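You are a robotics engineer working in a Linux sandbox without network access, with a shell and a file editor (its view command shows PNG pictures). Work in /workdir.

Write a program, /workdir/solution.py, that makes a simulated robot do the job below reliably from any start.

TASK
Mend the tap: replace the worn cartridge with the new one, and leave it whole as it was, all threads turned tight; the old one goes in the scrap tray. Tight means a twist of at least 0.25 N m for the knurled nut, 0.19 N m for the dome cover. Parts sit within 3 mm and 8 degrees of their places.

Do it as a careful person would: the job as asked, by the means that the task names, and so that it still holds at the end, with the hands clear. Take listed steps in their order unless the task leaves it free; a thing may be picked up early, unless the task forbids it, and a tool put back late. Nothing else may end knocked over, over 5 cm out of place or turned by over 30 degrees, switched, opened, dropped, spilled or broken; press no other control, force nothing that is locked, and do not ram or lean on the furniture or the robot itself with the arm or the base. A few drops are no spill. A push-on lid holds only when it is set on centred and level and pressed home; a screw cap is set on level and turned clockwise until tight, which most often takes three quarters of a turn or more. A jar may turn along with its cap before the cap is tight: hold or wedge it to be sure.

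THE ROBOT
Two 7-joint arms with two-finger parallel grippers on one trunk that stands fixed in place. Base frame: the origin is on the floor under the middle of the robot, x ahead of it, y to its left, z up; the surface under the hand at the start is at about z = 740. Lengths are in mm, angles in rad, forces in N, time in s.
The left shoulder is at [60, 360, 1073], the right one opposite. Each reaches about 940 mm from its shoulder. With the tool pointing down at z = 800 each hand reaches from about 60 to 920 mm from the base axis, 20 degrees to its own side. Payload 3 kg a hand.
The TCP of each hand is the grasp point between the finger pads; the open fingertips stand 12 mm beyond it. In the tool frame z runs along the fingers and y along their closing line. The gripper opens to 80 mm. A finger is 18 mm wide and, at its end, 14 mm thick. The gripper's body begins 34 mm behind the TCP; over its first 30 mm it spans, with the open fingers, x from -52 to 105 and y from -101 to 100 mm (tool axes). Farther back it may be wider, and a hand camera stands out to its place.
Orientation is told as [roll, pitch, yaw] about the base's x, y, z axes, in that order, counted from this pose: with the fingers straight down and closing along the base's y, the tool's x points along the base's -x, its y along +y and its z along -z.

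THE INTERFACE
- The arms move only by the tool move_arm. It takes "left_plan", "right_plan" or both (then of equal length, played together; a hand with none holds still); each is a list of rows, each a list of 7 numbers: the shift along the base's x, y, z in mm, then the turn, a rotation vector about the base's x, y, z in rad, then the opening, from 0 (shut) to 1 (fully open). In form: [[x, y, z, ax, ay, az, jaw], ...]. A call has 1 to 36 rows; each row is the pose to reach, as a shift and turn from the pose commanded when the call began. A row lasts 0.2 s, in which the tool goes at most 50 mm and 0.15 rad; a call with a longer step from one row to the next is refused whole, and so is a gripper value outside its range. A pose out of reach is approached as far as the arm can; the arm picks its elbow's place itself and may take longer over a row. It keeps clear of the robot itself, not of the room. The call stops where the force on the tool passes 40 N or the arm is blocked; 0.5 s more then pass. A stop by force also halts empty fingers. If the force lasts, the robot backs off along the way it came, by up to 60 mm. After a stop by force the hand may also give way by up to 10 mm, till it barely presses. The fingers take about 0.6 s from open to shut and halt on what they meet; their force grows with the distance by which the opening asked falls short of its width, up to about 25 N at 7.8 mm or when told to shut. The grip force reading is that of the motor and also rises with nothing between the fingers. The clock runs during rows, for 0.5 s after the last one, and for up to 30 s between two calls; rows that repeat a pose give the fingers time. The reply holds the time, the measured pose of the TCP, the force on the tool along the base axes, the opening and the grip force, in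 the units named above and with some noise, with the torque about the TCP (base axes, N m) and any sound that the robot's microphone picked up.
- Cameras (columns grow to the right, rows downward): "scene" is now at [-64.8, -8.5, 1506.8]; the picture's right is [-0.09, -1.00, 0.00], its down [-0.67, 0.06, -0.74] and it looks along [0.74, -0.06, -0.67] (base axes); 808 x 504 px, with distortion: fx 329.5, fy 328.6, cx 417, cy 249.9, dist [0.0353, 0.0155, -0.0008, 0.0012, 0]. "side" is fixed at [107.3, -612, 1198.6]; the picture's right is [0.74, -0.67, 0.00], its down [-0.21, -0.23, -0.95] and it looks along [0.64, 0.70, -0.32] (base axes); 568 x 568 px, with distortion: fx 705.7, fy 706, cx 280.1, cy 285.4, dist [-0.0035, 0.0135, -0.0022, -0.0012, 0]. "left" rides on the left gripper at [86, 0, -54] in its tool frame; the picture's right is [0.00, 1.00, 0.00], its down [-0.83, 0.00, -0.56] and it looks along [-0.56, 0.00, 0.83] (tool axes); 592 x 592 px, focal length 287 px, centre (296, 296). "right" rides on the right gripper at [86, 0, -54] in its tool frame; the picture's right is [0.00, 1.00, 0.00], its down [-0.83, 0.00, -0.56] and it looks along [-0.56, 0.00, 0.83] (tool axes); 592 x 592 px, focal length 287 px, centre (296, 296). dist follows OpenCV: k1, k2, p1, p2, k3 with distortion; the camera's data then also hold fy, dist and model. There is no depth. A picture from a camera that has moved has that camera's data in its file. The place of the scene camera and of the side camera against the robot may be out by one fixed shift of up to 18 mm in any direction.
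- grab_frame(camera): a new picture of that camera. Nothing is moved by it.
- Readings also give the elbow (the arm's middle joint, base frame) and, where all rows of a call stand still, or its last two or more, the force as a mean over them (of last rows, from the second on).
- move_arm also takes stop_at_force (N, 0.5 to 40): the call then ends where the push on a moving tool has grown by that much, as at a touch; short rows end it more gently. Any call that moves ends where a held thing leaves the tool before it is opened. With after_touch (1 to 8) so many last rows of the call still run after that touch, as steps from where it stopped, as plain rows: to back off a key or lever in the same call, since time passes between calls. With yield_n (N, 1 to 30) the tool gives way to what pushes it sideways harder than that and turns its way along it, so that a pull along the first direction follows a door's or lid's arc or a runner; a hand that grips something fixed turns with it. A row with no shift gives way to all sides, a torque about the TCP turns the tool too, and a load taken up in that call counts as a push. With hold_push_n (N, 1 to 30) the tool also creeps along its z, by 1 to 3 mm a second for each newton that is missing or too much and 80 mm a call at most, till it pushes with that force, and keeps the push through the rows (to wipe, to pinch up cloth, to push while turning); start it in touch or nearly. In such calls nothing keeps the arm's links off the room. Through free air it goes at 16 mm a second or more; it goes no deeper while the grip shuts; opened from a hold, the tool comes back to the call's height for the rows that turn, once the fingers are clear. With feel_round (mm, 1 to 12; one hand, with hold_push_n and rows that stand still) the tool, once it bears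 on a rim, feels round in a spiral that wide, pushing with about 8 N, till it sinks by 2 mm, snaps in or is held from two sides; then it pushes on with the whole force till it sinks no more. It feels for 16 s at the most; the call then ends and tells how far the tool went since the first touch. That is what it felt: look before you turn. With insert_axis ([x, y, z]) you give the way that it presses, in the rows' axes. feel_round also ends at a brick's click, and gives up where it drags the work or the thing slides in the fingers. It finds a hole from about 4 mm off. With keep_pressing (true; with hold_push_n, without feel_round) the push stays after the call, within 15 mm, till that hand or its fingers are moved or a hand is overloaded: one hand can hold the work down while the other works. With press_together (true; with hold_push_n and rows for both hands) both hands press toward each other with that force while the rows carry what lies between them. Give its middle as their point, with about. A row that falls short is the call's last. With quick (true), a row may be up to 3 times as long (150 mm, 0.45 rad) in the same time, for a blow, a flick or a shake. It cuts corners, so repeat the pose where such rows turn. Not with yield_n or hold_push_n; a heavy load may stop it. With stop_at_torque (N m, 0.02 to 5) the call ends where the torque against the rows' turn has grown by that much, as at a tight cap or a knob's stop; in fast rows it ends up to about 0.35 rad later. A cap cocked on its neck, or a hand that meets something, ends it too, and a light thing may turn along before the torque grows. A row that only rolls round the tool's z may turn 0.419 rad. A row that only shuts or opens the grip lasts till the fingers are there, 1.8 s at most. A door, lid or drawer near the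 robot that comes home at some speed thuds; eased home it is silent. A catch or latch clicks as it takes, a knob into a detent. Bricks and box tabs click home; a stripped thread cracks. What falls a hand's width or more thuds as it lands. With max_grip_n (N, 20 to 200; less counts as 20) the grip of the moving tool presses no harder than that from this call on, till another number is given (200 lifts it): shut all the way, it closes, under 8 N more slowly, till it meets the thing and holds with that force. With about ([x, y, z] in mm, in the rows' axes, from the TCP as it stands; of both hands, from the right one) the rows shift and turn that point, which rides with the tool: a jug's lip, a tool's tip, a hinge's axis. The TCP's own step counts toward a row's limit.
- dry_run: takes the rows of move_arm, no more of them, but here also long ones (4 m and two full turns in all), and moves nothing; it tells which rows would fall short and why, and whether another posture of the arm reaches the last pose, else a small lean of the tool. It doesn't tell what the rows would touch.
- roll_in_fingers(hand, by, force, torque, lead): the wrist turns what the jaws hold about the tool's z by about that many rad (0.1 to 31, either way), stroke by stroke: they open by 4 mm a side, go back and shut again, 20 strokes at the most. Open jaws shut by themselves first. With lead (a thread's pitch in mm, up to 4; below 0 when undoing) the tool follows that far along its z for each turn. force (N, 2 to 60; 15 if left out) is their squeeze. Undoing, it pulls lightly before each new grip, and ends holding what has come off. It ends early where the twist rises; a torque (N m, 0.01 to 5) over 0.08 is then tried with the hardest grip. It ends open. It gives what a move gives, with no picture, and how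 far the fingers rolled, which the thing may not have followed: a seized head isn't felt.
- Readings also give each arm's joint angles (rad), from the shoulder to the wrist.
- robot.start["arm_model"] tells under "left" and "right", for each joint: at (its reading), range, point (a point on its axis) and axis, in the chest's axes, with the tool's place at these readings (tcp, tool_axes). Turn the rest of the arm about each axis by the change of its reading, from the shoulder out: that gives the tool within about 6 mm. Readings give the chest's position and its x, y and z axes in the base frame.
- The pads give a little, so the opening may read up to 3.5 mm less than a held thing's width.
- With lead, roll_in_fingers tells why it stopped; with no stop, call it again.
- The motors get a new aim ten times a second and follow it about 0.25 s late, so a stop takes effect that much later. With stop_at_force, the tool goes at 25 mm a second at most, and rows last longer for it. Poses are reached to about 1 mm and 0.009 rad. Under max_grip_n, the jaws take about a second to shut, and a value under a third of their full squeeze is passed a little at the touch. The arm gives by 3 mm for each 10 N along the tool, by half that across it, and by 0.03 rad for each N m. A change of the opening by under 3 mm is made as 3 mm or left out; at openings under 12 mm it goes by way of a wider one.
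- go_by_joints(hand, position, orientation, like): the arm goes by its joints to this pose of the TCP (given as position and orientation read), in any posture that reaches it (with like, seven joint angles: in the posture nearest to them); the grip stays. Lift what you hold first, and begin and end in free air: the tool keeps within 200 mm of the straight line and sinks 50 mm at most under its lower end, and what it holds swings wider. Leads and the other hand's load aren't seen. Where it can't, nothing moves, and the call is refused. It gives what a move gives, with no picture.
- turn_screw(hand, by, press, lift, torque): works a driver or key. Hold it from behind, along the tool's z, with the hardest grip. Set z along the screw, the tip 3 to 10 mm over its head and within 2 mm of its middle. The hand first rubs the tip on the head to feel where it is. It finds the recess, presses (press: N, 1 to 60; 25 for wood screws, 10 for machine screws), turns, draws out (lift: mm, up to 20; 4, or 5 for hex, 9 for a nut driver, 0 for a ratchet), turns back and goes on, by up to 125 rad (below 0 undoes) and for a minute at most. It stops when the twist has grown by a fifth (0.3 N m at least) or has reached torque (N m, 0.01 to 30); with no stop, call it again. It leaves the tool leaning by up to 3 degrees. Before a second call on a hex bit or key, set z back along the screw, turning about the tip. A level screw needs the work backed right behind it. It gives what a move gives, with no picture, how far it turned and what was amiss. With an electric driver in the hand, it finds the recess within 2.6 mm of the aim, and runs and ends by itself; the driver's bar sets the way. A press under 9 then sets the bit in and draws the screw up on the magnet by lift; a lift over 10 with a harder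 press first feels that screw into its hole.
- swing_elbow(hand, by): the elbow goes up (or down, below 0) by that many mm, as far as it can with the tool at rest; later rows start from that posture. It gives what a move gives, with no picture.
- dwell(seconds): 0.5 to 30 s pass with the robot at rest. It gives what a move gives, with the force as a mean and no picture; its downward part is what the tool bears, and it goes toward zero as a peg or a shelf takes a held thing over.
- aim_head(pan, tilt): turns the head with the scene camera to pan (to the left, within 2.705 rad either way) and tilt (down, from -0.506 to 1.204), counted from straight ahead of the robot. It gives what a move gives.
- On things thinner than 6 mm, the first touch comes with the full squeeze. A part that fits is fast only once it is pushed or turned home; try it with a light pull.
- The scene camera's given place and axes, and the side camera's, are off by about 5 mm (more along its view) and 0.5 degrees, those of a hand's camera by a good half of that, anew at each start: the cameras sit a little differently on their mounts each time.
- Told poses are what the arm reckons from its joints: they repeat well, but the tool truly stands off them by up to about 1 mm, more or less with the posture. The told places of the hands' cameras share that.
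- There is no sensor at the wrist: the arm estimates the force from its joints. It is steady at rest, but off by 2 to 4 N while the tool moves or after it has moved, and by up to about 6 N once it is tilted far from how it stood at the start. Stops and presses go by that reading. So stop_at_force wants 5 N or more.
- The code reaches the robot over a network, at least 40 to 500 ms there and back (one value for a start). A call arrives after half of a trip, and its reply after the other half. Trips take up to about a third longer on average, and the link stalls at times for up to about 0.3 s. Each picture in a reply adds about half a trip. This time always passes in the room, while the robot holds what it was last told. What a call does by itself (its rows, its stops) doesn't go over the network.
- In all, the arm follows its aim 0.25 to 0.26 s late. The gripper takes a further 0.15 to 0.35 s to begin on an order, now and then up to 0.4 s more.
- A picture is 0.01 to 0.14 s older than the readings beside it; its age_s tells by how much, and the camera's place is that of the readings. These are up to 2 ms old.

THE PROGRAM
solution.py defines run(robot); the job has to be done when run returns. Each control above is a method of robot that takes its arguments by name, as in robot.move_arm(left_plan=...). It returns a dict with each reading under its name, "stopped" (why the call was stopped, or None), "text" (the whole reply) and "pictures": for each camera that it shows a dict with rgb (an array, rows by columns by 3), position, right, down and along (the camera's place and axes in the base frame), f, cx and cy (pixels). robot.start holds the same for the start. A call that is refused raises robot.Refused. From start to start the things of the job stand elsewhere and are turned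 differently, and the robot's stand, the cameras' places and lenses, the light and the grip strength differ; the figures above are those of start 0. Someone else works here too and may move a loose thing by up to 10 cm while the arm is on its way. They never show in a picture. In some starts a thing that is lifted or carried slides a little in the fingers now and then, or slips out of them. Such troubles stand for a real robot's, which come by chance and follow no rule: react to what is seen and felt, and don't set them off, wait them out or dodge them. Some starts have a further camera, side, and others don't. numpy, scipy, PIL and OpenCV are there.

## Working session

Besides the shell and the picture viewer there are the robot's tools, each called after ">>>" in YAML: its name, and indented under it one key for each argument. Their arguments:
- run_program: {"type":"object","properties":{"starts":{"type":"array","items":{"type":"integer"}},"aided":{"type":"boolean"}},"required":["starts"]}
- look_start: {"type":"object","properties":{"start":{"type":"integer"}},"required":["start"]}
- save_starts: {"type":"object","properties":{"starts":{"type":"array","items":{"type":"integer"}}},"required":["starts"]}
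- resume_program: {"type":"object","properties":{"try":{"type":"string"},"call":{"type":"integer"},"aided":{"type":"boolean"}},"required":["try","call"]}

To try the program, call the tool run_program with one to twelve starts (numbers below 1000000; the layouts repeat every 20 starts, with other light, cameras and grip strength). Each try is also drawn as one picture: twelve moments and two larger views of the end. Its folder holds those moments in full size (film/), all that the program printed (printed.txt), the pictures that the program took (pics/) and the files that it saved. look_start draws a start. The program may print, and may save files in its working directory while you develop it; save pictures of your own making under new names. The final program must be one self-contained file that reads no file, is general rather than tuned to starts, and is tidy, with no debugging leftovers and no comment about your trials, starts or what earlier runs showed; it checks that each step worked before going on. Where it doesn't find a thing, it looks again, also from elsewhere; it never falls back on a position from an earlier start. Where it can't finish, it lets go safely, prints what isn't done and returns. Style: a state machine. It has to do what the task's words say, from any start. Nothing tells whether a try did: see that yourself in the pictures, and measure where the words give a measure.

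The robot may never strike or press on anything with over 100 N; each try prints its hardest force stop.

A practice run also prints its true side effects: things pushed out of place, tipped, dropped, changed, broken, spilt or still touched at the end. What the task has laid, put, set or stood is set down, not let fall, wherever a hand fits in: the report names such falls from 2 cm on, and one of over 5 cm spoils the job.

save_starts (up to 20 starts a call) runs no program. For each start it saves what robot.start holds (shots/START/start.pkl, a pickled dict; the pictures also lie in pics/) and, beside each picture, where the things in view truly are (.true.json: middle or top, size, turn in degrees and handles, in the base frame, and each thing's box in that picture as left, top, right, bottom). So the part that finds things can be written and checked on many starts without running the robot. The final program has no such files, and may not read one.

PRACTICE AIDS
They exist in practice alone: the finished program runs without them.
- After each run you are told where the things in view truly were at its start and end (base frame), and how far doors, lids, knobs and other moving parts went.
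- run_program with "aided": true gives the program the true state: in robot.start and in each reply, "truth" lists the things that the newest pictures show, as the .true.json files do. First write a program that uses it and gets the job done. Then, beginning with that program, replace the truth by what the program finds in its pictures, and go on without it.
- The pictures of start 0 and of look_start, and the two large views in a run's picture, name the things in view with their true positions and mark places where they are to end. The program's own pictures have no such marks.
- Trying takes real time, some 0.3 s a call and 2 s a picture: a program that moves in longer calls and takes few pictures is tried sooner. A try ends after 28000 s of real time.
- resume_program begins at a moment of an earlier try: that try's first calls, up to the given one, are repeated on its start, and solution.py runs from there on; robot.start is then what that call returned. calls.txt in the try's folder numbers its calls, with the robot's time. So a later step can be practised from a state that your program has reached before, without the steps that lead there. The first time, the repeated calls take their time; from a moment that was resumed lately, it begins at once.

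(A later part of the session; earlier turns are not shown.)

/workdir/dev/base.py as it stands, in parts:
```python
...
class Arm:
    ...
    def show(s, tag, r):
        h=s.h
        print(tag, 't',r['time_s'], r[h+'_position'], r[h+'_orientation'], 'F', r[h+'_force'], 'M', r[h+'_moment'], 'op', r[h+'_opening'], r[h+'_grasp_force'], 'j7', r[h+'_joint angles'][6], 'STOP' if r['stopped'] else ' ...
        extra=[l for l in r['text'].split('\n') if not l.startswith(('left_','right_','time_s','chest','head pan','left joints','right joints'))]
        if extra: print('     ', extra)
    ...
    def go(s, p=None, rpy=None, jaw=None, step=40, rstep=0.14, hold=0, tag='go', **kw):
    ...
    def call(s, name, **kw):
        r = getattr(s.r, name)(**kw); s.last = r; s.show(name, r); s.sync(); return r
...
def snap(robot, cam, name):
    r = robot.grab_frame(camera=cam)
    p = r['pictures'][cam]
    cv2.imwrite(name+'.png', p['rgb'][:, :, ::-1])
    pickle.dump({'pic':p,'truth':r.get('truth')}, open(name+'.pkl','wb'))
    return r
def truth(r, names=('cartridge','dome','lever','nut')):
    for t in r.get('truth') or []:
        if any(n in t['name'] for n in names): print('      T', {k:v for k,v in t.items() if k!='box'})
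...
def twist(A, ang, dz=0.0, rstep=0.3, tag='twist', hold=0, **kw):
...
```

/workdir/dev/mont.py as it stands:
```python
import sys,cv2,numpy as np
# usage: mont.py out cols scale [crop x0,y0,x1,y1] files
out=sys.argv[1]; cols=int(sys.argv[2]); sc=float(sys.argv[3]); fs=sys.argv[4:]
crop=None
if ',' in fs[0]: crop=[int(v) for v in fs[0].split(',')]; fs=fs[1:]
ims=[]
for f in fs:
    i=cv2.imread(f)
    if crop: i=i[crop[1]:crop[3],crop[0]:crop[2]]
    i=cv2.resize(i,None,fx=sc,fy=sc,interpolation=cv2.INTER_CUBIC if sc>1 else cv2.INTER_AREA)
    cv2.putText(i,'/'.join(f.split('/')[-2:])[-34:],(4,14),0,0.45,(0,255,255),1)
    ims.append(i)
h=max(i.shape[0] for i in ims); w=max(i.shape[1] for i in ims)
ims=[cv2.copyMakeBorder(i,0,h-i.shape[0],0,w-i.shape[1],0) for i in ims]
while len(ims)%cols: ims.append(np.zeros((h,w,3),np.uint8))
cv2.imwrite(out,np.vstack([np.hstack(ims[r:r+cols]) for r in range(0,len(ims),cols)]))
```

```bash
cd /workdir; ls runs; d=runs/004_start0; cut -c1-190 $d/printed.txt | sed "s/'size.*'yaw/yaw/" | head -70
```

```text
002_start0
003_start0
004_start0
go t 43.3 [689.4, 94.9, 867.9] [0.002, 0.0, 0.0] F [0.2, 0.4, 1.7] M [-0.3, 0.06, -0.08] op 67.7 0.1 j7 0.468  
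twist t 45.2 [690.2, 94.9, 867.9] [-0.005, 0.004, -2.009] F [-0.8, -0.1, 0.9] M [-0.32, 0.04, -0.16] op 67.7 0.0 j7 -1.368  
go t 47.5 [689.9, 94.8, 868.0] [-0.004, 0.003, -2.0] F [-0.6, -0.5, 0.6] M [-0.27, 0.06, -0.19] op 54.8 24.6 j7 -1.361  
twist t 49.0 [690.0, 94.8, 868.1] [-0.003, 0.003, -1.812] F [0.2, 0.4, 0.3] M [-0.35, -0.04, -0.32] op 54.8 24.5 j7 -1.189  
twist t 50.5 [690.2, 94.8, 868.3] [-0.002, 0.002, -0.995] F [3.6, -1.1, 2.5] M [0.01, 0.11, -0.05] op 54.8 24.9 j7 -0.447  
twist t 53.6 [690.2, 95.2, 868.6] [-0.002, 0.002, 0.009] F [3.3, -0.4, 1.3] M [-0.09, 0.11, -0.06] op 54.8 25.5 j7 0.476  
twist t 56.7 [690.0, 95.4, 868.8] [-0.002, 0.0, 1.011] F [3.0, 0.3, 1.7] M [-0.06, -0.03, -0.06] op 54.8 24.8 j7 1.388  
twist t 59.6 [689.8, 95.5, 869.1] [-0.002, 0.002, 2.004] F [-1.2, 4.2, 0.3] M [-0.02, 0.0, 0.02] op 54.8 24.6 j7 2.075  
      T {'name': 'dome cover', 'centre': [690.0, 95.0, 870.0], yaw': 139.0, 'tilt': 0, 'foot_top_z': [857.0, 882.0]}
pull t 62.0 [689.8, 95.4, 869.1] [-0.002, 0.002, 2.004] F [1.7, 2.3, -5.6] M [-0.05, -0.05, 0.03] op 54.8 25.5 j7 2.075  
      T {'name': 'dome cover', 'centre': [690.0, 95.0, 870.0], yaw': 139.0, 'tilt': 0, 'foot_top_z': [857.0, 882.0]}
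back t 64.0 [689.8, 95.4, 869.1] [-0.002, 0.002, 2.004] F [-0.5, 3.2, 0.3] M [0.0, 0.03, 0.03] op 54.8 24.9 j7 2.075  
go t 65.7 [689.8, 94.3, 869.0] [0.0, 0.002, 2.0] F [0.1, 0.6, 0.2] M [-0.09, 0.19, 0.0] op 67.7 0.1 j7 2.073  
      T {'name': 'dome cover', 'centre': [690.0, 95.0, 870.0], yaw': 140.0, 'tilt': 0, 'foot_top_z': [857.0, 882.0]}
twist t 69.5 [689.3, 93.8, 868.7] [0.003, 0.004, -2.005] F [-0.8, 0.0, 0.7] M [-0.12, -0.14, -0.03] op 67.7 0.1 j7 -1.576  
go t 71.7 [689.6, 94.3, 868.5] [0.002, 0.002, -2.0] F [-0.3, 0.3, 0.6] M [-0.2, -0.09, -0.01] op 54.4 25.5 j7 -1.573  
twist t 73.6 [690.2, 94.4, 868.9] [0.004, 0.002, -0.991] F [3.0, -1.3, 0.0] M [-0.18, 0.03, -0.1] op 54.4 25.3 j7 -0.646  
twist t 75.4 [690.9, 95.0, 869.0] [0.003, 0.002, 0.007] F [3.1, 2.1, 1.2] M [-0.04, 0.22, -0.07] op 54.4 24.6 j7 0.257  
twist t 77.2 [690.4, 95.8, 869.4] [0.003, 0.0, 1.009] F [2.4, 2.2, 0.6] M [-0.06, -0.19, -0.02] op 54.4 25.4 j7 1.161  
twist t 78.9 [689.5, 95.8, 869.5] [0.004, 0.0, 2.0] F [-1.2, 2.8, 1.5] M [0.24, -0.21, -0.15] op 54.4 25.0 j7 2.077  
      T {'name': 'dome cover', 'centre': [690.0, 95.0, 871.0], yaw': 9.0, 'tilt': 0, 'foot_top_z': [858.0, 883.0]}
pull t 81.3 [689.5, 95.8, 869.5] [0.004, 0.0, 2.0] F [0.9, 2.0, -4.5] M [0.25, -0.27, -0.1] op 54.4 24.8 j7 2.077  
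      T {'name': 'dome cover', 'centre': [690.0, 95.0, 871.0], yaw': 9.0, 'tilt': 0, 'foot_top_z': [858.0, 883.0]}
back t 83.2 [689.5, 95.8, 869.5] [0.004, 0.0, 2.0] F [-1.2, 2.8, 1.5] M [0.27, -0.21, -0.11] op 54.4 24.6 j7 2.077  
go t 84.8 [689.4, 94.8, 869.8] [0.004, 0.0, 2.0] F [-1.1, -0.3, 1.3] M [0.26, -0.18, -0.21] op 68.5 0.0 j7 2.079  
      T {'name': 'dome cover', 'centre': [690.0, 95.0, 871.0], yaw': 9.0, 'tilt': 0, 'foot_top_z': [858.0, 883.0]}
twist t 88.5 [689.5, 94.3, 870.3] [0.004, 0.002, -2.005] F [-1.0, 0.9, 0.0] M [-0.28, 0.07, 0.05] op 68.5 0.1 j7 -1.576  
go t 90.8 [689.3, 94.2, 869.8] [0.004, 0.003, -1.998] F [0.1, -0.1, 0.7] M [-0.17, 0.09, 0.1] op 54.0 25.2 j7 -1.569  
twist t 92.6 [690.2, 94.1, 869.9] [0.003, 0.003, -0.995] F [3.1, -1.3, 1.2] M [-0.3, 0.01, 0.01] op 54.0 25.3 j7 -0.66  
twist t 94.5 [690.7, 95.1, 870.5] [0.005, 0.002, 0.005] F [2.0, 1.7, 0.1] M [-0.26, -0.04, -0.12] op 54.0 24.5 j7 0.257  
twist t 96.2 [690.4, 95.8, 870.6] [0.003, 0.002, 1.009] F [3.4, 0.4, 0.0] M [-0.11, 0.18, 0.1] op 54.0 24.8 j7 1.164  
twist t 98.0 [689.3, 96.1, 870.8] [0.004, 0.0, 2.007] F [-1.0, 6.1, 1.2] M [-0.07, -0.1, 0.07] op 54.0 25.2 j7 2.073  
      T {'name': 'dome cover', 'centre': [690.0, 95.0, 871.0], yaw': -121.0, 'tilt': 0, 'foot_top_z': [859.0, 884.0]}
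pull t 100.3 [689.3, 96.0, 870.8] [0.004, 0.0, 2.005] F [1.8, 3.3, -3.2] M [-0.07, -0.12, 0.09] op 54.0 23.8 j7 2.072  
      T {'name': 'dome cover', 'centre': [690.0, 95.0, 871.0], yaw': -121.0, 'tilt': 0, 'foot_top_z': [859.0, 884.0]}
back t 102.2 [689.3, 96.0, 870.8] [0.004, 0.0, 2.005] F [0.4, 3.7, 0.7] M [-0.03, -0.08, 0.08] op 54.0 24.9 j7 2.072  
go t 103.9 [689.1, 94.9, 870.7] [0.004, 0.0, 2.005] F [-0.1, 0.3, 0.9] M [-0.01, 0.01, 0.06] op 68.1 0.1 j7 2.075  
      T {'name': 'dome cover', 'centre': [690.0, 95.0, 871.0], yaw': -121.0, 'tilt': 0, 'foot_top_z': [859.0, 884.0]}
twist t 107.6 [689.2, 95.1, 870.7] [0.002, 0.0, -2.004] F [0.1, 0.3, 0.7] M [-0.09, -0.02, -0.05] op 68.1 0.0 j7 -1.585  
go t 109.9 [689.6, 95.0, 870.8] [0.0, 0.0, -2.002] F [-0.2, 0.3, 0.2] M [-0.1, -0.12, -0.01] op 54.4 25.4 j7 -1.585  
twist t 111.7 [689.4, 95.0, 871.0] [0.002, -0.002, -0.995] F [0.3, 0.3, 0.5] M [-0.05, 0.01, 0.04] op 54.4 25.5 j7 -0.658  
twist t 113.5 [689.5, 95.1, 871.1] [-0.002, 0.004, 0.003] F [1.1, 1.0, 1.2] M [-0.21, -0.03, -0.19] op 54.4 25.0 j7 0.244  
twist t 115.2 [689.9, 95.1, 870.9] [0.0, 0.001, 1.007] F [-0.1, -0.2, 1.0] M [0.02, -0.08, 0.11] op 54.4 25.1 j7 1.169  
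twist t 117.0 [689.5, 95.1, 870.9] [-0.001, 0.002, 2.0] F [1.2, 0.6, 1.1] M [0.06, 0.06, -0.06] op 54.4 24.4 j7 2.075  
      T {'name': 'dome cover', 'centre': [690.0, 94.0, 872.0], yaw': 108.0, 'tilt': 0, 'foot_top_z': [859.0, 884.0]}
pull t 119.3 [689.4, 94.7, 874.1] [0.0, 0.003, 2.0] F [0.9, 0.1, 0.0] M [-0.04, 0.11, -0.06] op 54.4 24.7 j7 2.077  
      T {'name': 'dome cover', 'centre': [690.0, 94.0, 875.0], yaw': 108.0, 'tilt': 0, 'foot_top_z': [862.0, 887.0]}
back t 121.2 [689.9, 94.6, 871.1] [-0.001, 0.003, 2.0] F [1.2, -1.1, 0.7] M [-0.04, 0.03, -0.05] op 54.4 24.8 j7 2.075  
go t 122.8 [689.8, 94.5, 871.1] [-0.001, 0.003, 2.0] F [0.2, -0.6, 0.9] M [-0.03, 0.04, -0.05] op 68.5 0.1 j7 2.075  
      T {'name': 'dome cover', 'centre': [690.0, 95.0, 872.0], yaw': 106.0, 'tilt': 0, 'foot_top_z': [859.0, 884.0]}
```

```bash
cd /workdir; tail -3 runs/004_start0/calls.txt; cat > dev/e4.py <<'E'
def run(robot):
    L, R = Arm(robot,'left'), Arm(robot,'right')
    X,Y=690,95
    L.go([X,Y,871],[0,0,0],rstep=0.14)
    L.go(jaw=0,hold=1)
    L.go([X,Y,940],step=15); r=snap(robot,'left','d_domeheld'); truth(r,('dome',))
    L.go([X-10,Y+170,940]); L.go([X-10,Y+170,780]);
    L.go([X-10,Y+170,755],step=5,stop_at_force=6)
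    L.go(jaw=0.9,hold=1); L.go([X-10,Y+170,850]); r=snap(robot,'left','d_domedown'); truth(r,('dome',))
    L.go([X-10,Y+170,940],jaw=1)
    L.go([X,Y,940]); r=snap(robot,'left','d_nut1'); truth(r,('nut',))
    L.go([X+70,Y,940]); r=snap(robot,'left','d_nut2')
    L.go([X,Y,940]);
    L.go([X,Y,870],jaw=0.8,step=20); r=snap(robot,'left','d_nut3')
    r=L.call('roll_in_fingers',hand='left',by=-25,force=30,lead=-1.5)
    r=snap(robot,'left','d_nut4'); truth(r,('nut',))
    if L.last['left_grasp_force']>5:
        L.jaw=0
        L.go([X,Y,940],step=15); L.go(rpy=[0,0,0]); r=snap(robot,'left','d_nutheld'); truth(r,('nut',))
        L.go([X-100,Y+170,940]); L.go([X-100,Y+170,780]);
        L.go([X-100,Y+170,755],step=5,stop_at_force=6);r=snap(robot,'left','d_nutlow'); truth(r,('nut',))
        L.go(jaw=0.9,hold=1); L.go([X-100,Y+170,850]); r=snap(robot,'left','d_nutdown'); truth(r,('nut',))
        L.go([X-100,Y+170,940],jaw=1)
        L.go([X,Y,940]); r=snap(robot,'left','d_old1'); truth(r,('worn',))
        L.go([X+70,Y,940]); r=snap(robot,'left','d_old2')
        L.go([X,Y,940]);
        L.go([X,Y,890],jaw=0.6,step=20); r=snap(robot,'left','d_old3')
E
cat dev/base.py dev/e4.py > solution.py
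```

```text
77 121.2 s move_arm
78 122.8 s move_arm
79 123.2 s grab_frame
```

>>> resume_program:
  try: "004_start0"
  call: 79
  aided: true

```text
start 0: the program ran to its end; ended at 217 s after 20 calls; force stops 1, the hardest at 40 N; side effects: none; picture: runs/005_start0/film.png
truly, at the start (base frame, mm): new cartridge middle [652.0, -59.0, 788.0], turned 171.0 degrees; dome cover middle [690.0, 95.0, 869.0], turned -90.0 degrees; mixer lever middle [651.0, 95.0, 902.0], turned -90.0 degrees; scrap top [670.0, -235.0, 756.0], turned -90.0 degrees; scrap tray middle [670.0, -235.0, 766.0], turned -90.0 degrees; grey work shorts middle [899.0, -179.0, 773.0], its own corners (two of the hem, then the upper outer ends) [[853.0, -169.0, 741.0], [862.0, -298.0, 741.0], [966.0, -298.0, 746.0], [992.0, -149.0, 742.0]], the middle of its top edge [919.0, -255.0, 741.0], 18% lying open; old mixer tap middle [626.0, 95.0, 810.0], turned -90.0 degrees; tap kit board middle [620.0, 95.0, 746.0], turned -90.0 degrees
truly, at the end (base frame, mm): new cartridge middle [652.0, -59.0, 788.0], turned 171.0 degrees; knurled nut middle [690.0, 95.0, 868.0], turned 10.0 degrees; dome cover middle [679.0, 265.0, 764.0], turned 106.0 degrees; mixer lever middle [652.0, 345.0, 769.0], turned -90.0 degrees; worn cartridge middle [688.0, 95.0, 866.0], turned -90.0 degrees; scrap top [670.0, -235.0, 756.0], turned -90.0 degrees; old mixer tap middle [626.0, 95.0, 810.0], turned -90.0 degrees; tap kit board middle [620.0, 95.0, 746.0], turned -90.0 degrees; tap leaflet middle [927.0, 237.0, 873.0], turned -85.0 degrees; scrap tray middle [670.0, -235.0, 766.0], turned -90.0 degrees; grey work shorts middle [899.0, -179.0, 773.0], its own corners (two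 of the hem, then the upper outer ends) [[853.0, -169.0, 741.0], [862.0, -298.0, 741.0], [966.0, -298.0, 746.0], [992.0, -149.0, 742.0]], the middle of its top edge [919.0, -255.0, 741.0], 18% lying open
02] F [0.3, -0.6, 0.1] M [-0.01, -0.09, 0.08] op 54.8 24.8 j7 0.017  
go t 136.5 [679.7, 265.4, 780.1] [0.004, -0.004, 0.0] F [0.8, 0.6, 0.7] M [-0.24, 0.0, -0.07] op 54.8 25.3 j7 -0.079  
go t 138.4 [679.3, 265.1, 764.5] [0.004, -0.002, 0.0] F [0.2, -0.7, 1.2] M [-0.13, -0.05, -0.02] op 54.8 25.4 j7 -0.086 STOP stopped in row 5 (left hand): the force on the tool passed its limit at 40 N (the readings are from after the stop); the commanded pose is now the measured one
      ['stops so far: 1, the hardest at 40 N', 'stopped in row 5 (left hand): the force on the tool passed its limit at 40 N (the readings are from after the stop); the commanded pose is now the measured one']
go t 140.1 [679.2, 265.1, 764.6] [0.004, -0.002, 0.0] F [0.3, -0.7, 1.2] M [-0.15, -0.04, -0.06] op 71.8 0.1 j7 -0.084  
      ['stops so far: 1, the hardest at 40 N']
go t 141.8 [680.1, 265.1, 849.2] [0.004, -0.002, 0.0] F [0.6, 0.8, 1.2] M [-0.2, 0.18, -0.12] op 71.8 0.0 j7 -0.035  
      ['stops so far: 1, the hardest at 40 N']
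      T {'name': 'dome cover', 'centre': [679.0, 265.0, 764.0], 'size': [55.0, 55.0, 25.0], 'yaw': 106.0, 'tilt': 0, 'foot_top_z': [752.0, 777.0]}
go t 144.1 [679.8, 265.0, 939.4] [0.005, -0.002, 0.0] F [-0.8, 0.4, -0.2] M [-0.19, 0.0, -0.05] op 79.5 0.1 j7 0.023  
      ['stops so far: 1, the hardest at 40 N']
go t 146.1 [690.5, 95.1, 939.5] [0.007, -0.002, 0.0] F [0.9, 1.2, 1.6] M [-0.29, 0.19, 0.0] op 79.5 0.1 j7 0.274  
      ['stops so far: 1, the hardest at 40 N']
      T {'name': 'knurled nut', 'centre': [690.0, 95.0, 865.0], 'size': [49.0, 49.0, 14.0], 'yaw': -90.0, 'tilt': 0, 'foot_top_z': [858.0, 872.0]}
go t 148.2 [760.1, 94.5, 940.5] [0.004, 0.0, -0.002] F [-1.4, 0.9, 1.2] M [-0.29, 0.03, -0.08] op 79.5 0.1 j7 0.248  
      ['stops so far: 1, the hardest at 40 N']
go t 150.2 [690.0, 94.7, 939.7] [0.004, -0.005, 0.0] F [0.4, 0.4, 1.2] M [-0.09, 0.07, -0.09] op 79.5 0.1 j7 0.279  
      ['stops so far: 1, the hardest at 40 N']
go t 152.1 [690.1, 94.7, 869.5] [0.004, -0.002, -0.002] F [0.4, 0.4, 1.2] M [-0.12, 0.21, -0.22] op 63.6 0.1 j7 0.244  
      ['stops so far: 1, the hardest at 40 N']
roll_in_fingers t 216.2 [689.8, 95.0, 874.1] [0.017, -0.005, 1.752] F [1.0, -0.4, 0.5] M [-0.08, 0.16, 0.0] op 73.3 0.0 j7 1.976  
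      ['stops so far: 1, the hardest at 40 N', 'fingers rolled: -14.312', 'strokes: 6']
      T {'name': 'knurled nut', 'centre': [690.0, 95.0, 868.0], 'size': [49.0, 49.0, 14.0], 'yaw': 10.0, 'tilt': 0, 'foot_top_z': [861.0, 876.0]}
```

```bash
cd /workdir; d=runs/005_start0; tail -4 $d/calls.txt; head -12 $d/printed.txt | cut -c1-200; python3 dev/mont.py v/m.png 3 1.2 50,50,542,542 $d/d_domeheld.png $d/d_domedown.png $d/d_nut?.png
```

```text
96 152.1 s move_arm
97 152.5 s grab_frame
98 216.2 s roll_in_fingers
99 216.7 s grab_frame
go t 127.4 [689.9, 95.0, 871.3] [0.005, -0.002, -0.005] F [-0.5, 0.2, 1.2] M [-0.21, 0.01, -0.07] op 68.5 0.1 j7 0.25  
go t 129.7 [689.8, 95.0, 871.2] [0.005, -0.002, 0.0] F [-0.9, -0.1, 1.5] M [-0.17, -0.03, -0.08] op 54.4 24.9 j7 0.255  
go t 131.7 [689.5, 95.3, 940.2] [0.005, -0.002, 0.0] F [-0.7, -0.6, -0.2] M [-0.19, 0.0, -0.05] op 54.8 25.5 j7 0.267  
      T {'name': 'dome cover', 'centre': [689.0, 95.0, 940.0], 'size': [55.0, 55.0, 25.0], 'yaw': 106.0, 'tilt': 0, 'foot_top_z': [928.0, 953.0]}
go t 134.6 [679.1, 265.0, 939.8] [0.004, -0.002, -0.002] F [0.3, -0.6, 0.1] M [-0.01, -0.09, 0.08] op 54.8 24.8 j7 0.017  
go t 136.5 [679.7, 265.4, 780.1] [0.004, -0.004, 0.0] F [0.8, 0.6, 0.7] M [-0.24, 0.0, -0.07] op 54.8 25.3 j7 -0.079  
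go t 138.4 [679.3, 265.1, 764.5] [0.004, -0.002, 0.0] F [0.2, -0.7, 1.2] M [-0.13, -0.05, -0.02] op 54.8 25.4 j7 -0.086 STOP stopped in row 5 (left hand): the force on the tool passed its limit at 40 
      ['stops so far: 1, the hardest at 40 N', 'stopped in row 5 (left hand): the force on the tool passed its limit at 40 N (the readings are from after the stop); the commanded pose is now the measu
go t 140.1 [679.2, 265.1, 764.6] [0.004, -0.002, 0.0] F [0.3, -0.7, 1.2] M [-0.15, -0.04, -0.06] op 71.8 0.1 j7 -0.084  
      ['stops so far: 1, the hardest at 40 N']
go t 141.8 [680.1, 265.1, 849.2] [0.004, -0.002, 0.0] F [0.6, 0.8, 1.2] M [-0.2, 0.18, -0.12] op 71.8 0.0 j7 -0.035  
      ['stops so far: 1, the hardest at 40 N']
```

View /workdir/v/m.png

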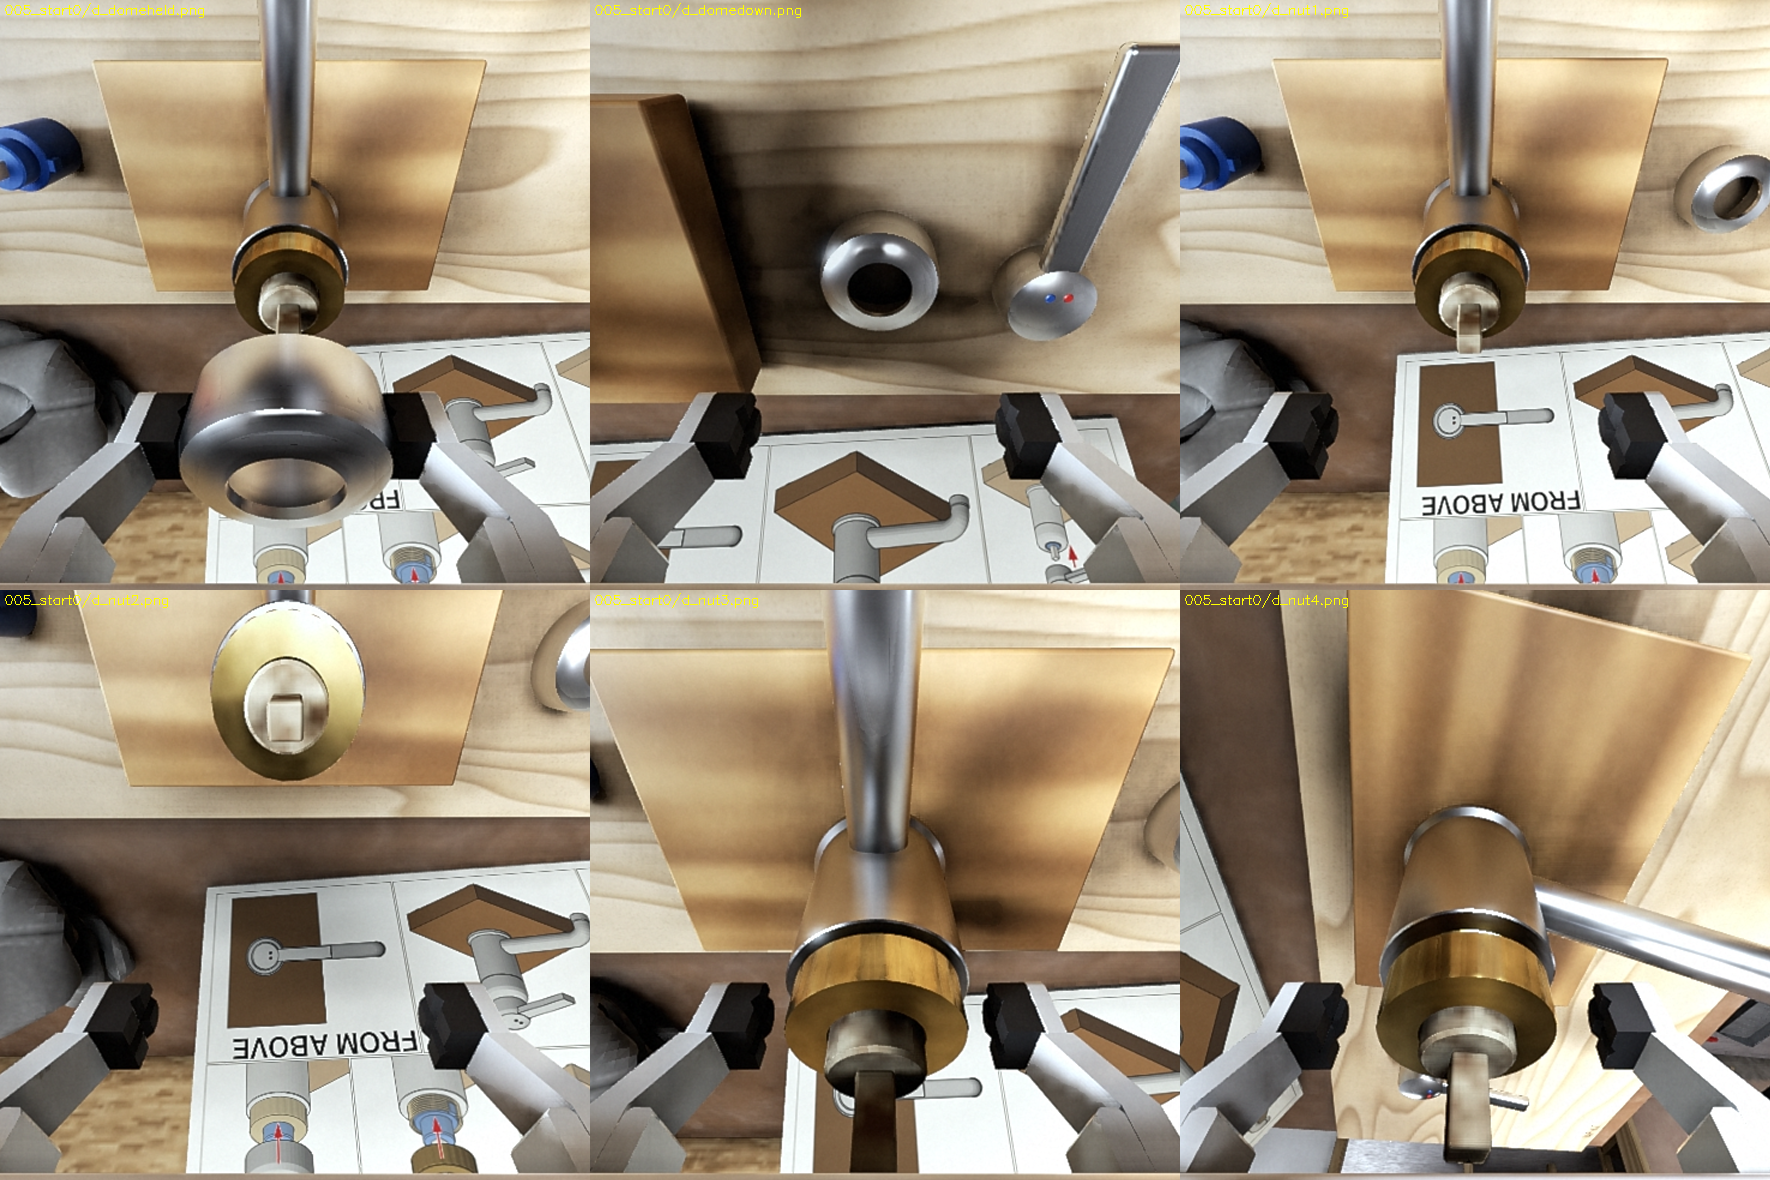

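```bash
cd /workdir; sed -i "s/'left joints','right joints'/'left joints','right joints','stops so far','stopped in'/" dev/base.py; cat > dev/e5.py <<'E'
def run(robot):
    L, R = Arm(robot,'left'), Arm(robot,'right')
    X,Y=690,95
    z=872
    L.go([X,Y,z],[0,0,1.75],jaw=0.8)
    twist(L,-3.5,rstep=0.4)
    for k in range(5):
        L.go(jaw=0,hold=1)
        twist(L,1.5,dz=0.36); z+=0.36
        r=L.go([X,Y,z+4],tag='pull',hold=2)
        rr=snap(robot,'left','e_%dp'%k); truth(rr,('nut',))
        if r['left_position'][2]>z+2.5: break
        L.go([X,Y,z],tag='back')
        if k%2==1:
            L.go(jaw=0.8,hold=1); twist(L,-3,rstep=0.4)
    L.go([X,Y,940],step=15); L.go(rpy=[0,0,0]); r=snap(robot,'left','e_nutheld'); truth(r,('nut',))
    L.go([X-100,Y+170,940]); L.go([X-100,Y+170,772]);
    L.go([X-100,Y+170,755],step=1,stop_at_force=6);r=snap(robot,'left','e_nutlow'); truth(r,('nut',))
    L.go(jaw=0.9,hold=1); L.go([X-100,Y+170,850]); r=snap(robot,'left','e_nutdown'); truth(r,('nut',))
    L.go([X-100,Y+170,940],jaw=1)
    L.go([X,Y,940]); r=snap(robot,'left','e_old1'); truth(r,('worn',))
    L.go([X+70,Y,940]); r=snap(robot,'left','e_old2')
    L.go([X,Y,940]);
    L.go([X,Y,882],jaw=0.6,step=20); r=snap(robot,'left','e_old3')
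    L.go(jaw=0,hold=1)
    for z in (885,888,891,895,900,910,920):
        L.go([X,Y,z],step=2,tag='pull')
    L.go([X,Y,960],step=10); r=snap(robot,'left','e_oldheld'); truth(r,('worn',))
    L.go([X+60,Y,960],step=10); r=snap(robot,'left','e_hole1')
    L.go([X+90,Y,960],step=10); r=snap(robot,'left','e_hole2')
E
cat dev/base.py dev/e5.py > solution.py
```

```text
(no output)
```

>>> resume_program:
  try: "005_start0"
  call: 99
  aided: true

```text
start 0: the program ran to its end; ended at 304 s after 55 calls; force stops 1, the hardest at 40 N; side effects: mt worn is still touched; picture: runs/006_start0/film.png
truly, at the start (base frame, mm): new cartridge middle [652.0, -59.0, 788.0], turned 171.0 degrees; dome cover middle [690.0, 95.0, 869.0], turned -90.0 degrees; mixer lever middle [651.0, 95.0, 902.0], turned -90.0 degrees; scrap top [670.0, -235.0, 756.0], turned -90.0 degrees; scrap tray middle [670.0, -235.0, 766.0], turned -90.0 degrees; grey work shorts middle [899.0, -179.0, 773.0], its own corners (two of the hem, then the upper outer ends) [[853.0, -169.0, 741.0], [862.0, -298.0, 741.0], [966.0, -298.0, 746.0], [992.0, -149.0, 742.0]], the middle of its top edge [919.0, -255.0, 741.0], 18% lying open; old mixer tap middle [626.0, 95.0, 810.0], turned -90.0 degrees; tap kit board middle [620.0, 95.0, 746.0], turned -90.0 degrees
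truly, at the end (base frame, mm): new cartridge middle [652.0, -59.0, 788.0], turned 171.0 degrees; knurled nut middle [589.0, 264.0, 759.0], turned -78.0 degrees; dome cover middle [679.0, 265.0, 764.0], turned 106.0 degrees; mixer lever middle [652.0, 345.0, 769.0], turned -90.0 degrees; worn cartridge middle [778.0, 95.0, 944.0], turned -90.0 degrees; scrap top [670.0, -235.0, 756.0], turned -90.0 degrees; old mixer tap middle [626.0, 95.0, 810.0], turned -90.0 degrees; tap leaflet middle [927.0, 237.0, 873.0], turned -85.0 degrees; tap kit board middle [620.0, 95.0, 746.0], turned -90.0 degrees; scrap tray middle [670.0, -235.0, 766.0], turned -90.0 degrees; grey work shorts middle [899.0, -179.0, 773.0], its own corners (two of the hem, then the upper outer ends) [[853.0, -169.0, 741.0], [862.0, -298.0, 741.0], [966.0, -298.0, 746.0], [992.0, -149.0, 742.0]], the middle of its top edge [919.0, -255.0, 741.0], 18% lying open
4] M [0.06, 0.25, -0.03] op 72.5 0.0 j7 0.079  
go t 270.5 [589.9, 264.8, 850.4] [-0.001, -0.002, 0.002] F [0.0, 1.0, -0.1] M [-0.23, 0.17, 0.07] op 72.5 0.0 j7 0.115  
      T {'name': 'knurled nut', 'centre': [589.0, 264.0, 759.0], 'size': [49.0, 49.0, 14.0], 'yaw': -78.0, 'tilt': 0, 'foot_top_z': [752.0, 766.0]}
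go t 272.7 [589.5, 265.4, 939.5] [0.0, 0.0, 0.002] F [0.4, 0.2, 0.3] M [0.14, 0.11, -0.13] op 79.9 0.1 j7 0.154  
go t 274.7 [690.4, 94.9, 939.7] [0.002, 0.002, 0.003] F [-0.5, -0.5, 1.3] M [-0.27, 0.05, 0.1] op 79.9 0.1 j7 0.379  
      T {'name': 'worn cartridge', 'centre': [688.0, 95.0, 866.0], 'size': [35.0, 38.0, 72.0], 'yaw': -90.0, 'tilt': 0, 'foot_top_z': [830.0, 902.0]}
go t 276.9 [760.0, 94.9, 939.8] [0.0, 0.003, 0.001] F [-0.7, 1.1, 0.7] M [-0.18, -0.12, -0.11] op 79.9 0.0 j7 0.34  
go t 279.7 [690.7, 94.6, 939.8] [0.0, 0.0, 0.003] F [-0.4, 0.7, 0.4] M [-0.21, 0.18, -0.28] op 79.9 0.2 j7 0.379  
go t 282.1 [690.0, 94.7, 882.2] [0.0, 0.0, 0.002] F [0.5, -0.1, 0.4] M [0.15, 0.19, -0.02] op 48.1 0.0 j7 0.375  
go t 284.7 [690.1, 95.1, 882.0] [-0.002, 0.0, 0.002] F [0.4, -0.3, -0.3] M [0.13, 0.19, -0.04] op 24.1 25.2 j7 0.375  
pull t 286.2 [690.2, 95.3, 884.8] [0.0, 0.0, 0.002] F [0.3, -0.3, -0.6] M [0.13, 0.18, -0.18] op 24.1 25.1 j7 0.375  
pull t 287.6 [690.1, 95.3, 888.1] [0.0, 0.0, 0.002] F [-0.2, 0.1, -0.1] M [0.05, 0.06, -0.2] op 24.1 25.4 j7 0.375  
pull t 288.9 [690.0, 95.0, 890.8] [0.0, 0.0, 0.002] F [-0.6, 0.9, -0.5] M [-0.11, 0.04, -0.18] op 24.1 24.6 j7 0.375  
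pull t 290.3 [689.9, 95.3, 895.1] [0.0, 0.0, 0.002] F [0.1, 0.1, -2.0] M [-0.05, 0.07, -0.19] op 24.1 25.2 j7 0.377  
pull t 291.9 [690.0, 95.2, 900.3] [0.0, 0.0, 0.002] F [-0.1, -0.4, -0.8] M [0.04, -0.03, -0.16] op 24.1 25.1 j7 0.377  
pull t 293.9 [690.2, 95.3, 910.1] [0.0, 0.0, 0.002] F [-0.2, 0.1, -0.5] M [0.01, -0.07, -0.18] op 24.1 24.7 j7 0.377  
pull t 295.8 [690.3, 95.2, 920.1] [0.0, 0.0, 0.002] F [-0.2, 0.2, -1.2] M [0.06, -0.06, -0.22] op 24.1 25.1 j7 0.377  
go t 297.6 [690.1, 95.4, 960.0] [0.0, 0.0, 0.002] F [-0.9, -0.2, 0.4] M [0.07, -0.04, -0.08] op 24.1 24.8 j7 0.38  
      T {'name': 'worn cartridge', 'centre': [688.0, 95.0, 944.0], 'size': [35.0, 38.0, 72.0], 'yaw': -90.0, 'tilt': 0, 'foot_top_z': [908.0, 980.0]}
go t 300.6 [749.7, 96.1, 960.2] [-0.002, 0.0, 0.003] F [-1.2, 0.5, 0.4] M [-0.15, -0.18, -0.01] op 24.1 25.2 j7 0.347  
go t 302.9 [780.4, 95.2, 959.8] [-0.002, 0.0, 0.002] F [-0.7, -0.3, 0.4] M [-0.12, 0.06, -0.08] op 24.1 25.2 j7 0.337
```

```bash
cd /workdir; d=runs/006_start0; head -32 $d/printed.txt | cut -c1-170 | sed "s/'size.*'yaw/yaw/"; tail -3 $d/calls.txt; python3 dev/mont.py v/m.png 3 1.2 50,0,542,542 $d/e_nutheld.png $d/e_nutdown.png $d/e_old[12].png $d/e_oldheld.png $d/e_hole1.png
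```

```text
go t 218.7 [689.7, 94.9, 872.2] [0.0, -0.002, 1.752] F [0.8, 0.3, 0.4] M [-0.18, 0.18, 0.08] op 64.4 0.1 j7 1.976  
twist t 221.4 [689.6, 94.6, 872.2] [0.004, -0.004, -1.754] F [-0.1, 0.5, 1.4] M [-0.1, 0.02, 0.04] op 64.4 0.0 j7 -1.218  
go t 223.9 [689.8, 94.8, 872.1] [0.003, -0.005, -1.747] F [-0.3, 0.3, 1.6] M [-0.11, -0.03, 0.03] op 48.1 25.5 j7 -1.213  
twist t 225.9 [690.0, 94.9, 872.5] [0.003, -0.002, -0.244] F [0.3, -0.2, 1.7] M [-0.06, 0.18, 0.21] op 48.1 25.2 j7 0.166  
pull t 227.5 [690.0, 94.9, 872.5] [0.003, -0.002, -0.246] F [3.3, -1.8, -5.9] M [-0.08, 0.11, 0.22] op 48.1 24.9 j7 0.164  
      T {'name': 'knurled nut', 'centre': [690.0, 95.0, 869.0], yaw': 96.0, 'tilt': 0, 'foot_top_z': [861.0, 876.0]}
back t 229.4 [690.0, 94.9, 872.5] [0.003, -0.002, -0.246] F [0.5, -0.4, 1.7] M [-0.08, 0.22, 0.21] op 48.1 25.1 j7 0.162  
go t 230.7 [690.0, 94.9, 872.5] [0.003, -0.002, -0.246] F [0.5, -0.5, 1.5] M [-0.07, 0.21, 0.21] op 48.1 24.8 j7 0.162  
twist t 232.7 [689.9, 95.1, 872.9] [0.003, -0.002, 1.253] F [-0.1, -0.1, 0.7] M [-0.2, 0.1, -0.1] op 48.1 25.2 j7 1.534  
pull t 234.3 [689.9, 95.1, 872.9] [0.003, -0.002, 1.251] F [3.2, -1.7, -7.2] M [-0.24, 0.04, -0.11] op 48.1 24.6 j7 1.532  
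      T {'name': 'knurled nut', 'centre': [690.0, 95.0, 869.0], yaw': -178.0, 'tilt': 0, 'foot_top_z': [862.0, 876.0]}
back t 236.2 [689.9, 95.1, 872.9] [0.003, -0.002, 1.251] F [0.2, -0.2, 0.2] M [-0.2, 0.11, -0.11] op 48.1 24.9 j7 1.532  
go t 238.0 [689.9, 95.1, 872.9] [0.003, -0.002, 1.251] F [0.3, -0.2, 0.2] M [-0.23, 0.1, -0.15] op 64.0 0.1 j7 1.532  
twist t 240.6 [689.4, 93.8, 873.3] [0.002, 0.005, -1.761] F [-0.9, -1.6, -0.4] M [0.19, -0.04, 0.01] op 64.0 0.0 j7 -1.222  
go t 242.4 [689.5, 94.3, 873.2] [0.0, 0.004, -1.752] F [-0.9, -0.8, 0.5] M [0.16, -0.11, -0.04] op 47.4 24.8 j7 -1.215  
twist t 244.4 [690.5, 94.8, 873.3] [0.002, -0.002, -0.251] F [0.1, 0.7, 1.1] M [-0.05, 0.12, 0.0] op 47.4 24.5 j7 0.154  
pull t 245.9 [690.5, 94.8, 873.3] [0.002, 0.0, -0.253] F [3.0, -0.7, -6.4] M [-0.08, 0.06, 0.02] op 47.4 24.7 j7 0.154  
      T {'name': 'knurled nut', 'centre': [690.0, 95.0, 869.0], yaw': -92.0, 'tilt': 0, 'foot_top_z': [862.0, 877.0]}
back t 247.8 [690.5, 94.8, 873.3] [0.002, 0.0, -0.253] F [0.0, 0.7, 1.2] M [-0.05, 0.13, 0.01] op 47.4 24.8 j7 0.154  
go t 249.2 [690.5, 94.8, 873.3] [0.002, 0.0, -0.253] F [0.2, 0.6, 1.2] M [-0.05, 0.13, 0.01] op 47.4 25.1 j7 0.154  
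twist t 251.2 [690.1, 95.2, 873.3] [0.002, -0.002, 1.251] F [-0.7, 3.2, 0.6] M [0.03, 0.02, -0.05] op 47.4 25.2 j7 1.529  
pull t 252.8 [689.9, 95.1, 877.1] [0.0, -0.002, 1.251] F [1.2, 3.6, -1.0] M [-0.02, 0.06, -0.06] op 47.4 24.9 j7 1.529  
      T {'name': 'knurled nut', 'centre': [690.0, 94.0, 873.0], yaw': -6.0, 'tilt': 0, 'foot_top_z': [866.0, 880.0]}
go t 255.5 [689.8, 94.7, 939.9] [0.0, 0.0, 1.25] F [0.4, 0.8, -1.4] M [-0.21, 0.29, -0.18] op 47.4 25.2 j7 1.546  
go t 258.3 [690.2, 95.2, 939.6] [-0.003, 0.0, 0.002] F [-0.2, -0.2, 1.6] M [0.07, -0.15, -0.19] op 47.4 24.9 j7 0.375  
      T {'name': 'knurled nut', 'centre': [689.0, 94.0, 936.0], yaw': -78.0, 'tilt': 0, 'foot_top_z': [929.0, 943.0]}
go t 261.0 [589.8, 264.7, 940.5] [-0.001, -0.002, 0.002] F [0.7, -0.7, -0.7] M [-0.07, 0.06, -0.22] op 47.4 24.9 j7 0.157  
go t 263.0 [589.7, 264.1, 772.8] [-0.001, -0.002, 0.002] F [0.2, 0.1, 1.2] M [-0.05, 0.19, -0.12] op 47.4 25.0 j7 0.08  
go t 266.3 [589.8, 264.6, 764.2] [-0.001, 0.0, 0.002] F [0.3, -0.7, 2.0] M [0.09, 0.28, -0.02] op 47.4 25.5 j7 0.079 STOP stopped in row 12 (left hand): the force on the 
      T {'name': 'knurled nut', 'centre': [589.0, 264.0, 760.0], yaw': -78.0, 'tilt': 0, 'foot_top_z': [753.0, 767.0]}
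go t 268.9 [589.8, 264.5, 764.2] [-0.001, 0.0, 0.002] F [0.2, -0.6, 1.4] M [0.06, 0.25, -0.03] op 72.5 0.0 j7 0.079  
go t 270.5 [589.9, 264.8, 850.4] [-0.001, -0.002, 0.002] F [0.0, 1.0, -0.1] M [-0.23, 0.17, 0.07] op 72.5 0.0 j7 0.115  
152 301.1 s grab_frame
153 302.9 s move_arm
154 303.5 s grab_frame
```

View /workdir/v/m.png

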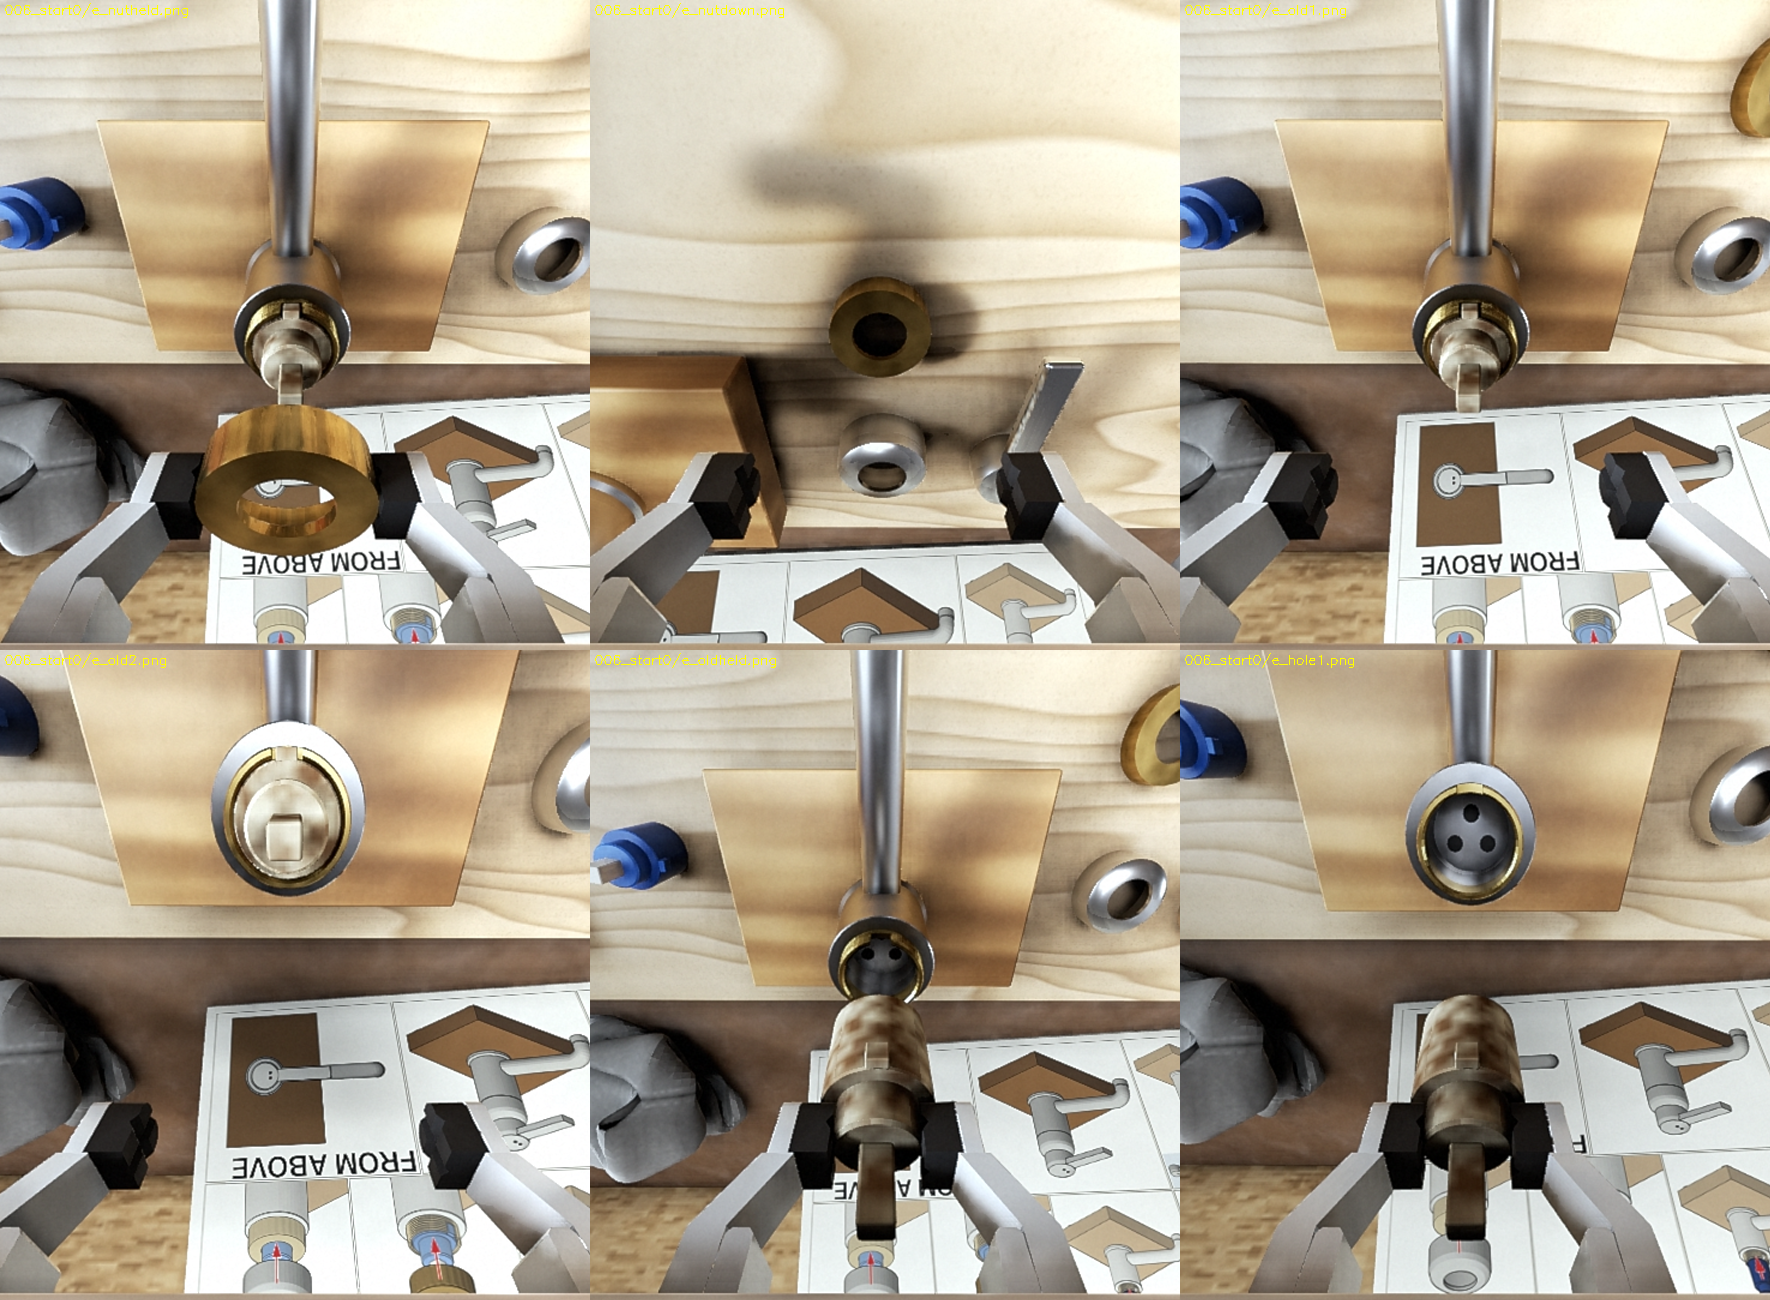

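```bash
cd /workdir
cat > dev/e6.py <<'E'
def run(robot):
    L, R = Arm(robot,'left'), Arm(robot,'right')
    L.jaw=0
    X,Y=690,95
    L.go([690,0,960],[0,0,0])
    for tgt in ([670,-235,810],[670,-200,810],[640,-200,810],[720,-97,804]):
        d=np.array(tgt)-L.p
        print(tgt, robot.dry_run(left_plan=[[*map(float,d),0,0,0,0]])['text'])
    L.go([520,-50,960]); L.go([520,-50,812]); L.go([520,-50,795],step=1.5,stop_at_force=6)
    L.go(jaw=0.6,hold=1); L.go([520,-50,900]);  r=snap(robot,'left','f_olddown'); truth(r,('worn',))
    a=np.radians(-99)
    L.go([560,-60.5,950],[0,0,a]); L.go([651.8,-60.5,950]); L.go([651.8,-60.5,860]); snap(robot,'left','f_new1');
    snap(robot,'side','f_new1s')
    L.go([651.8,-60.5,804],step=15); snap(robot,'left','f_new2');snap(robot,'side','f_new2s')
    L.go(jaw=0,hold=1); L.go([651.8,-60.5,960]);  r=snap(robot,'left','f_newheld'); truth(r,('new',))
    L.go([X,Y,960],[0,0,0]); L.go([X,Y,930]); r=snap(robot,'left','f_newover'); truth(r,('new',))
    for dx,dy,da in ((1,0,0),(2,0,0),(0,2,0),(3,0,0),(0,0,0.08),(0,0,0.16),(0,0,0)):
        print('offset',dx,dy,da)
        L.go([X+dx,Y+dy,924],[0,0,da],tag='  above')
        L.go([X+dx,Y+dy,878],step=2,stop_at_force=8,tag='  insert')
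        r=snap(robot,'left','f_in_%d_%d_%d'%(dx,dy,da*100)); truth(r,('new',))
        if (dx,dy,da)!=(0,0,0): L.go([L.p[0],L.p[1],926],step=10,tag='  out')
    L.go(jaw=0.6,hold=1); L.go([X,Y,940]); r=snap(robot,'left','f_newin'); truth(r,('new',))
E
cat dev/base.py dev/e6.py > solution.py
```

```text
(no output)
```

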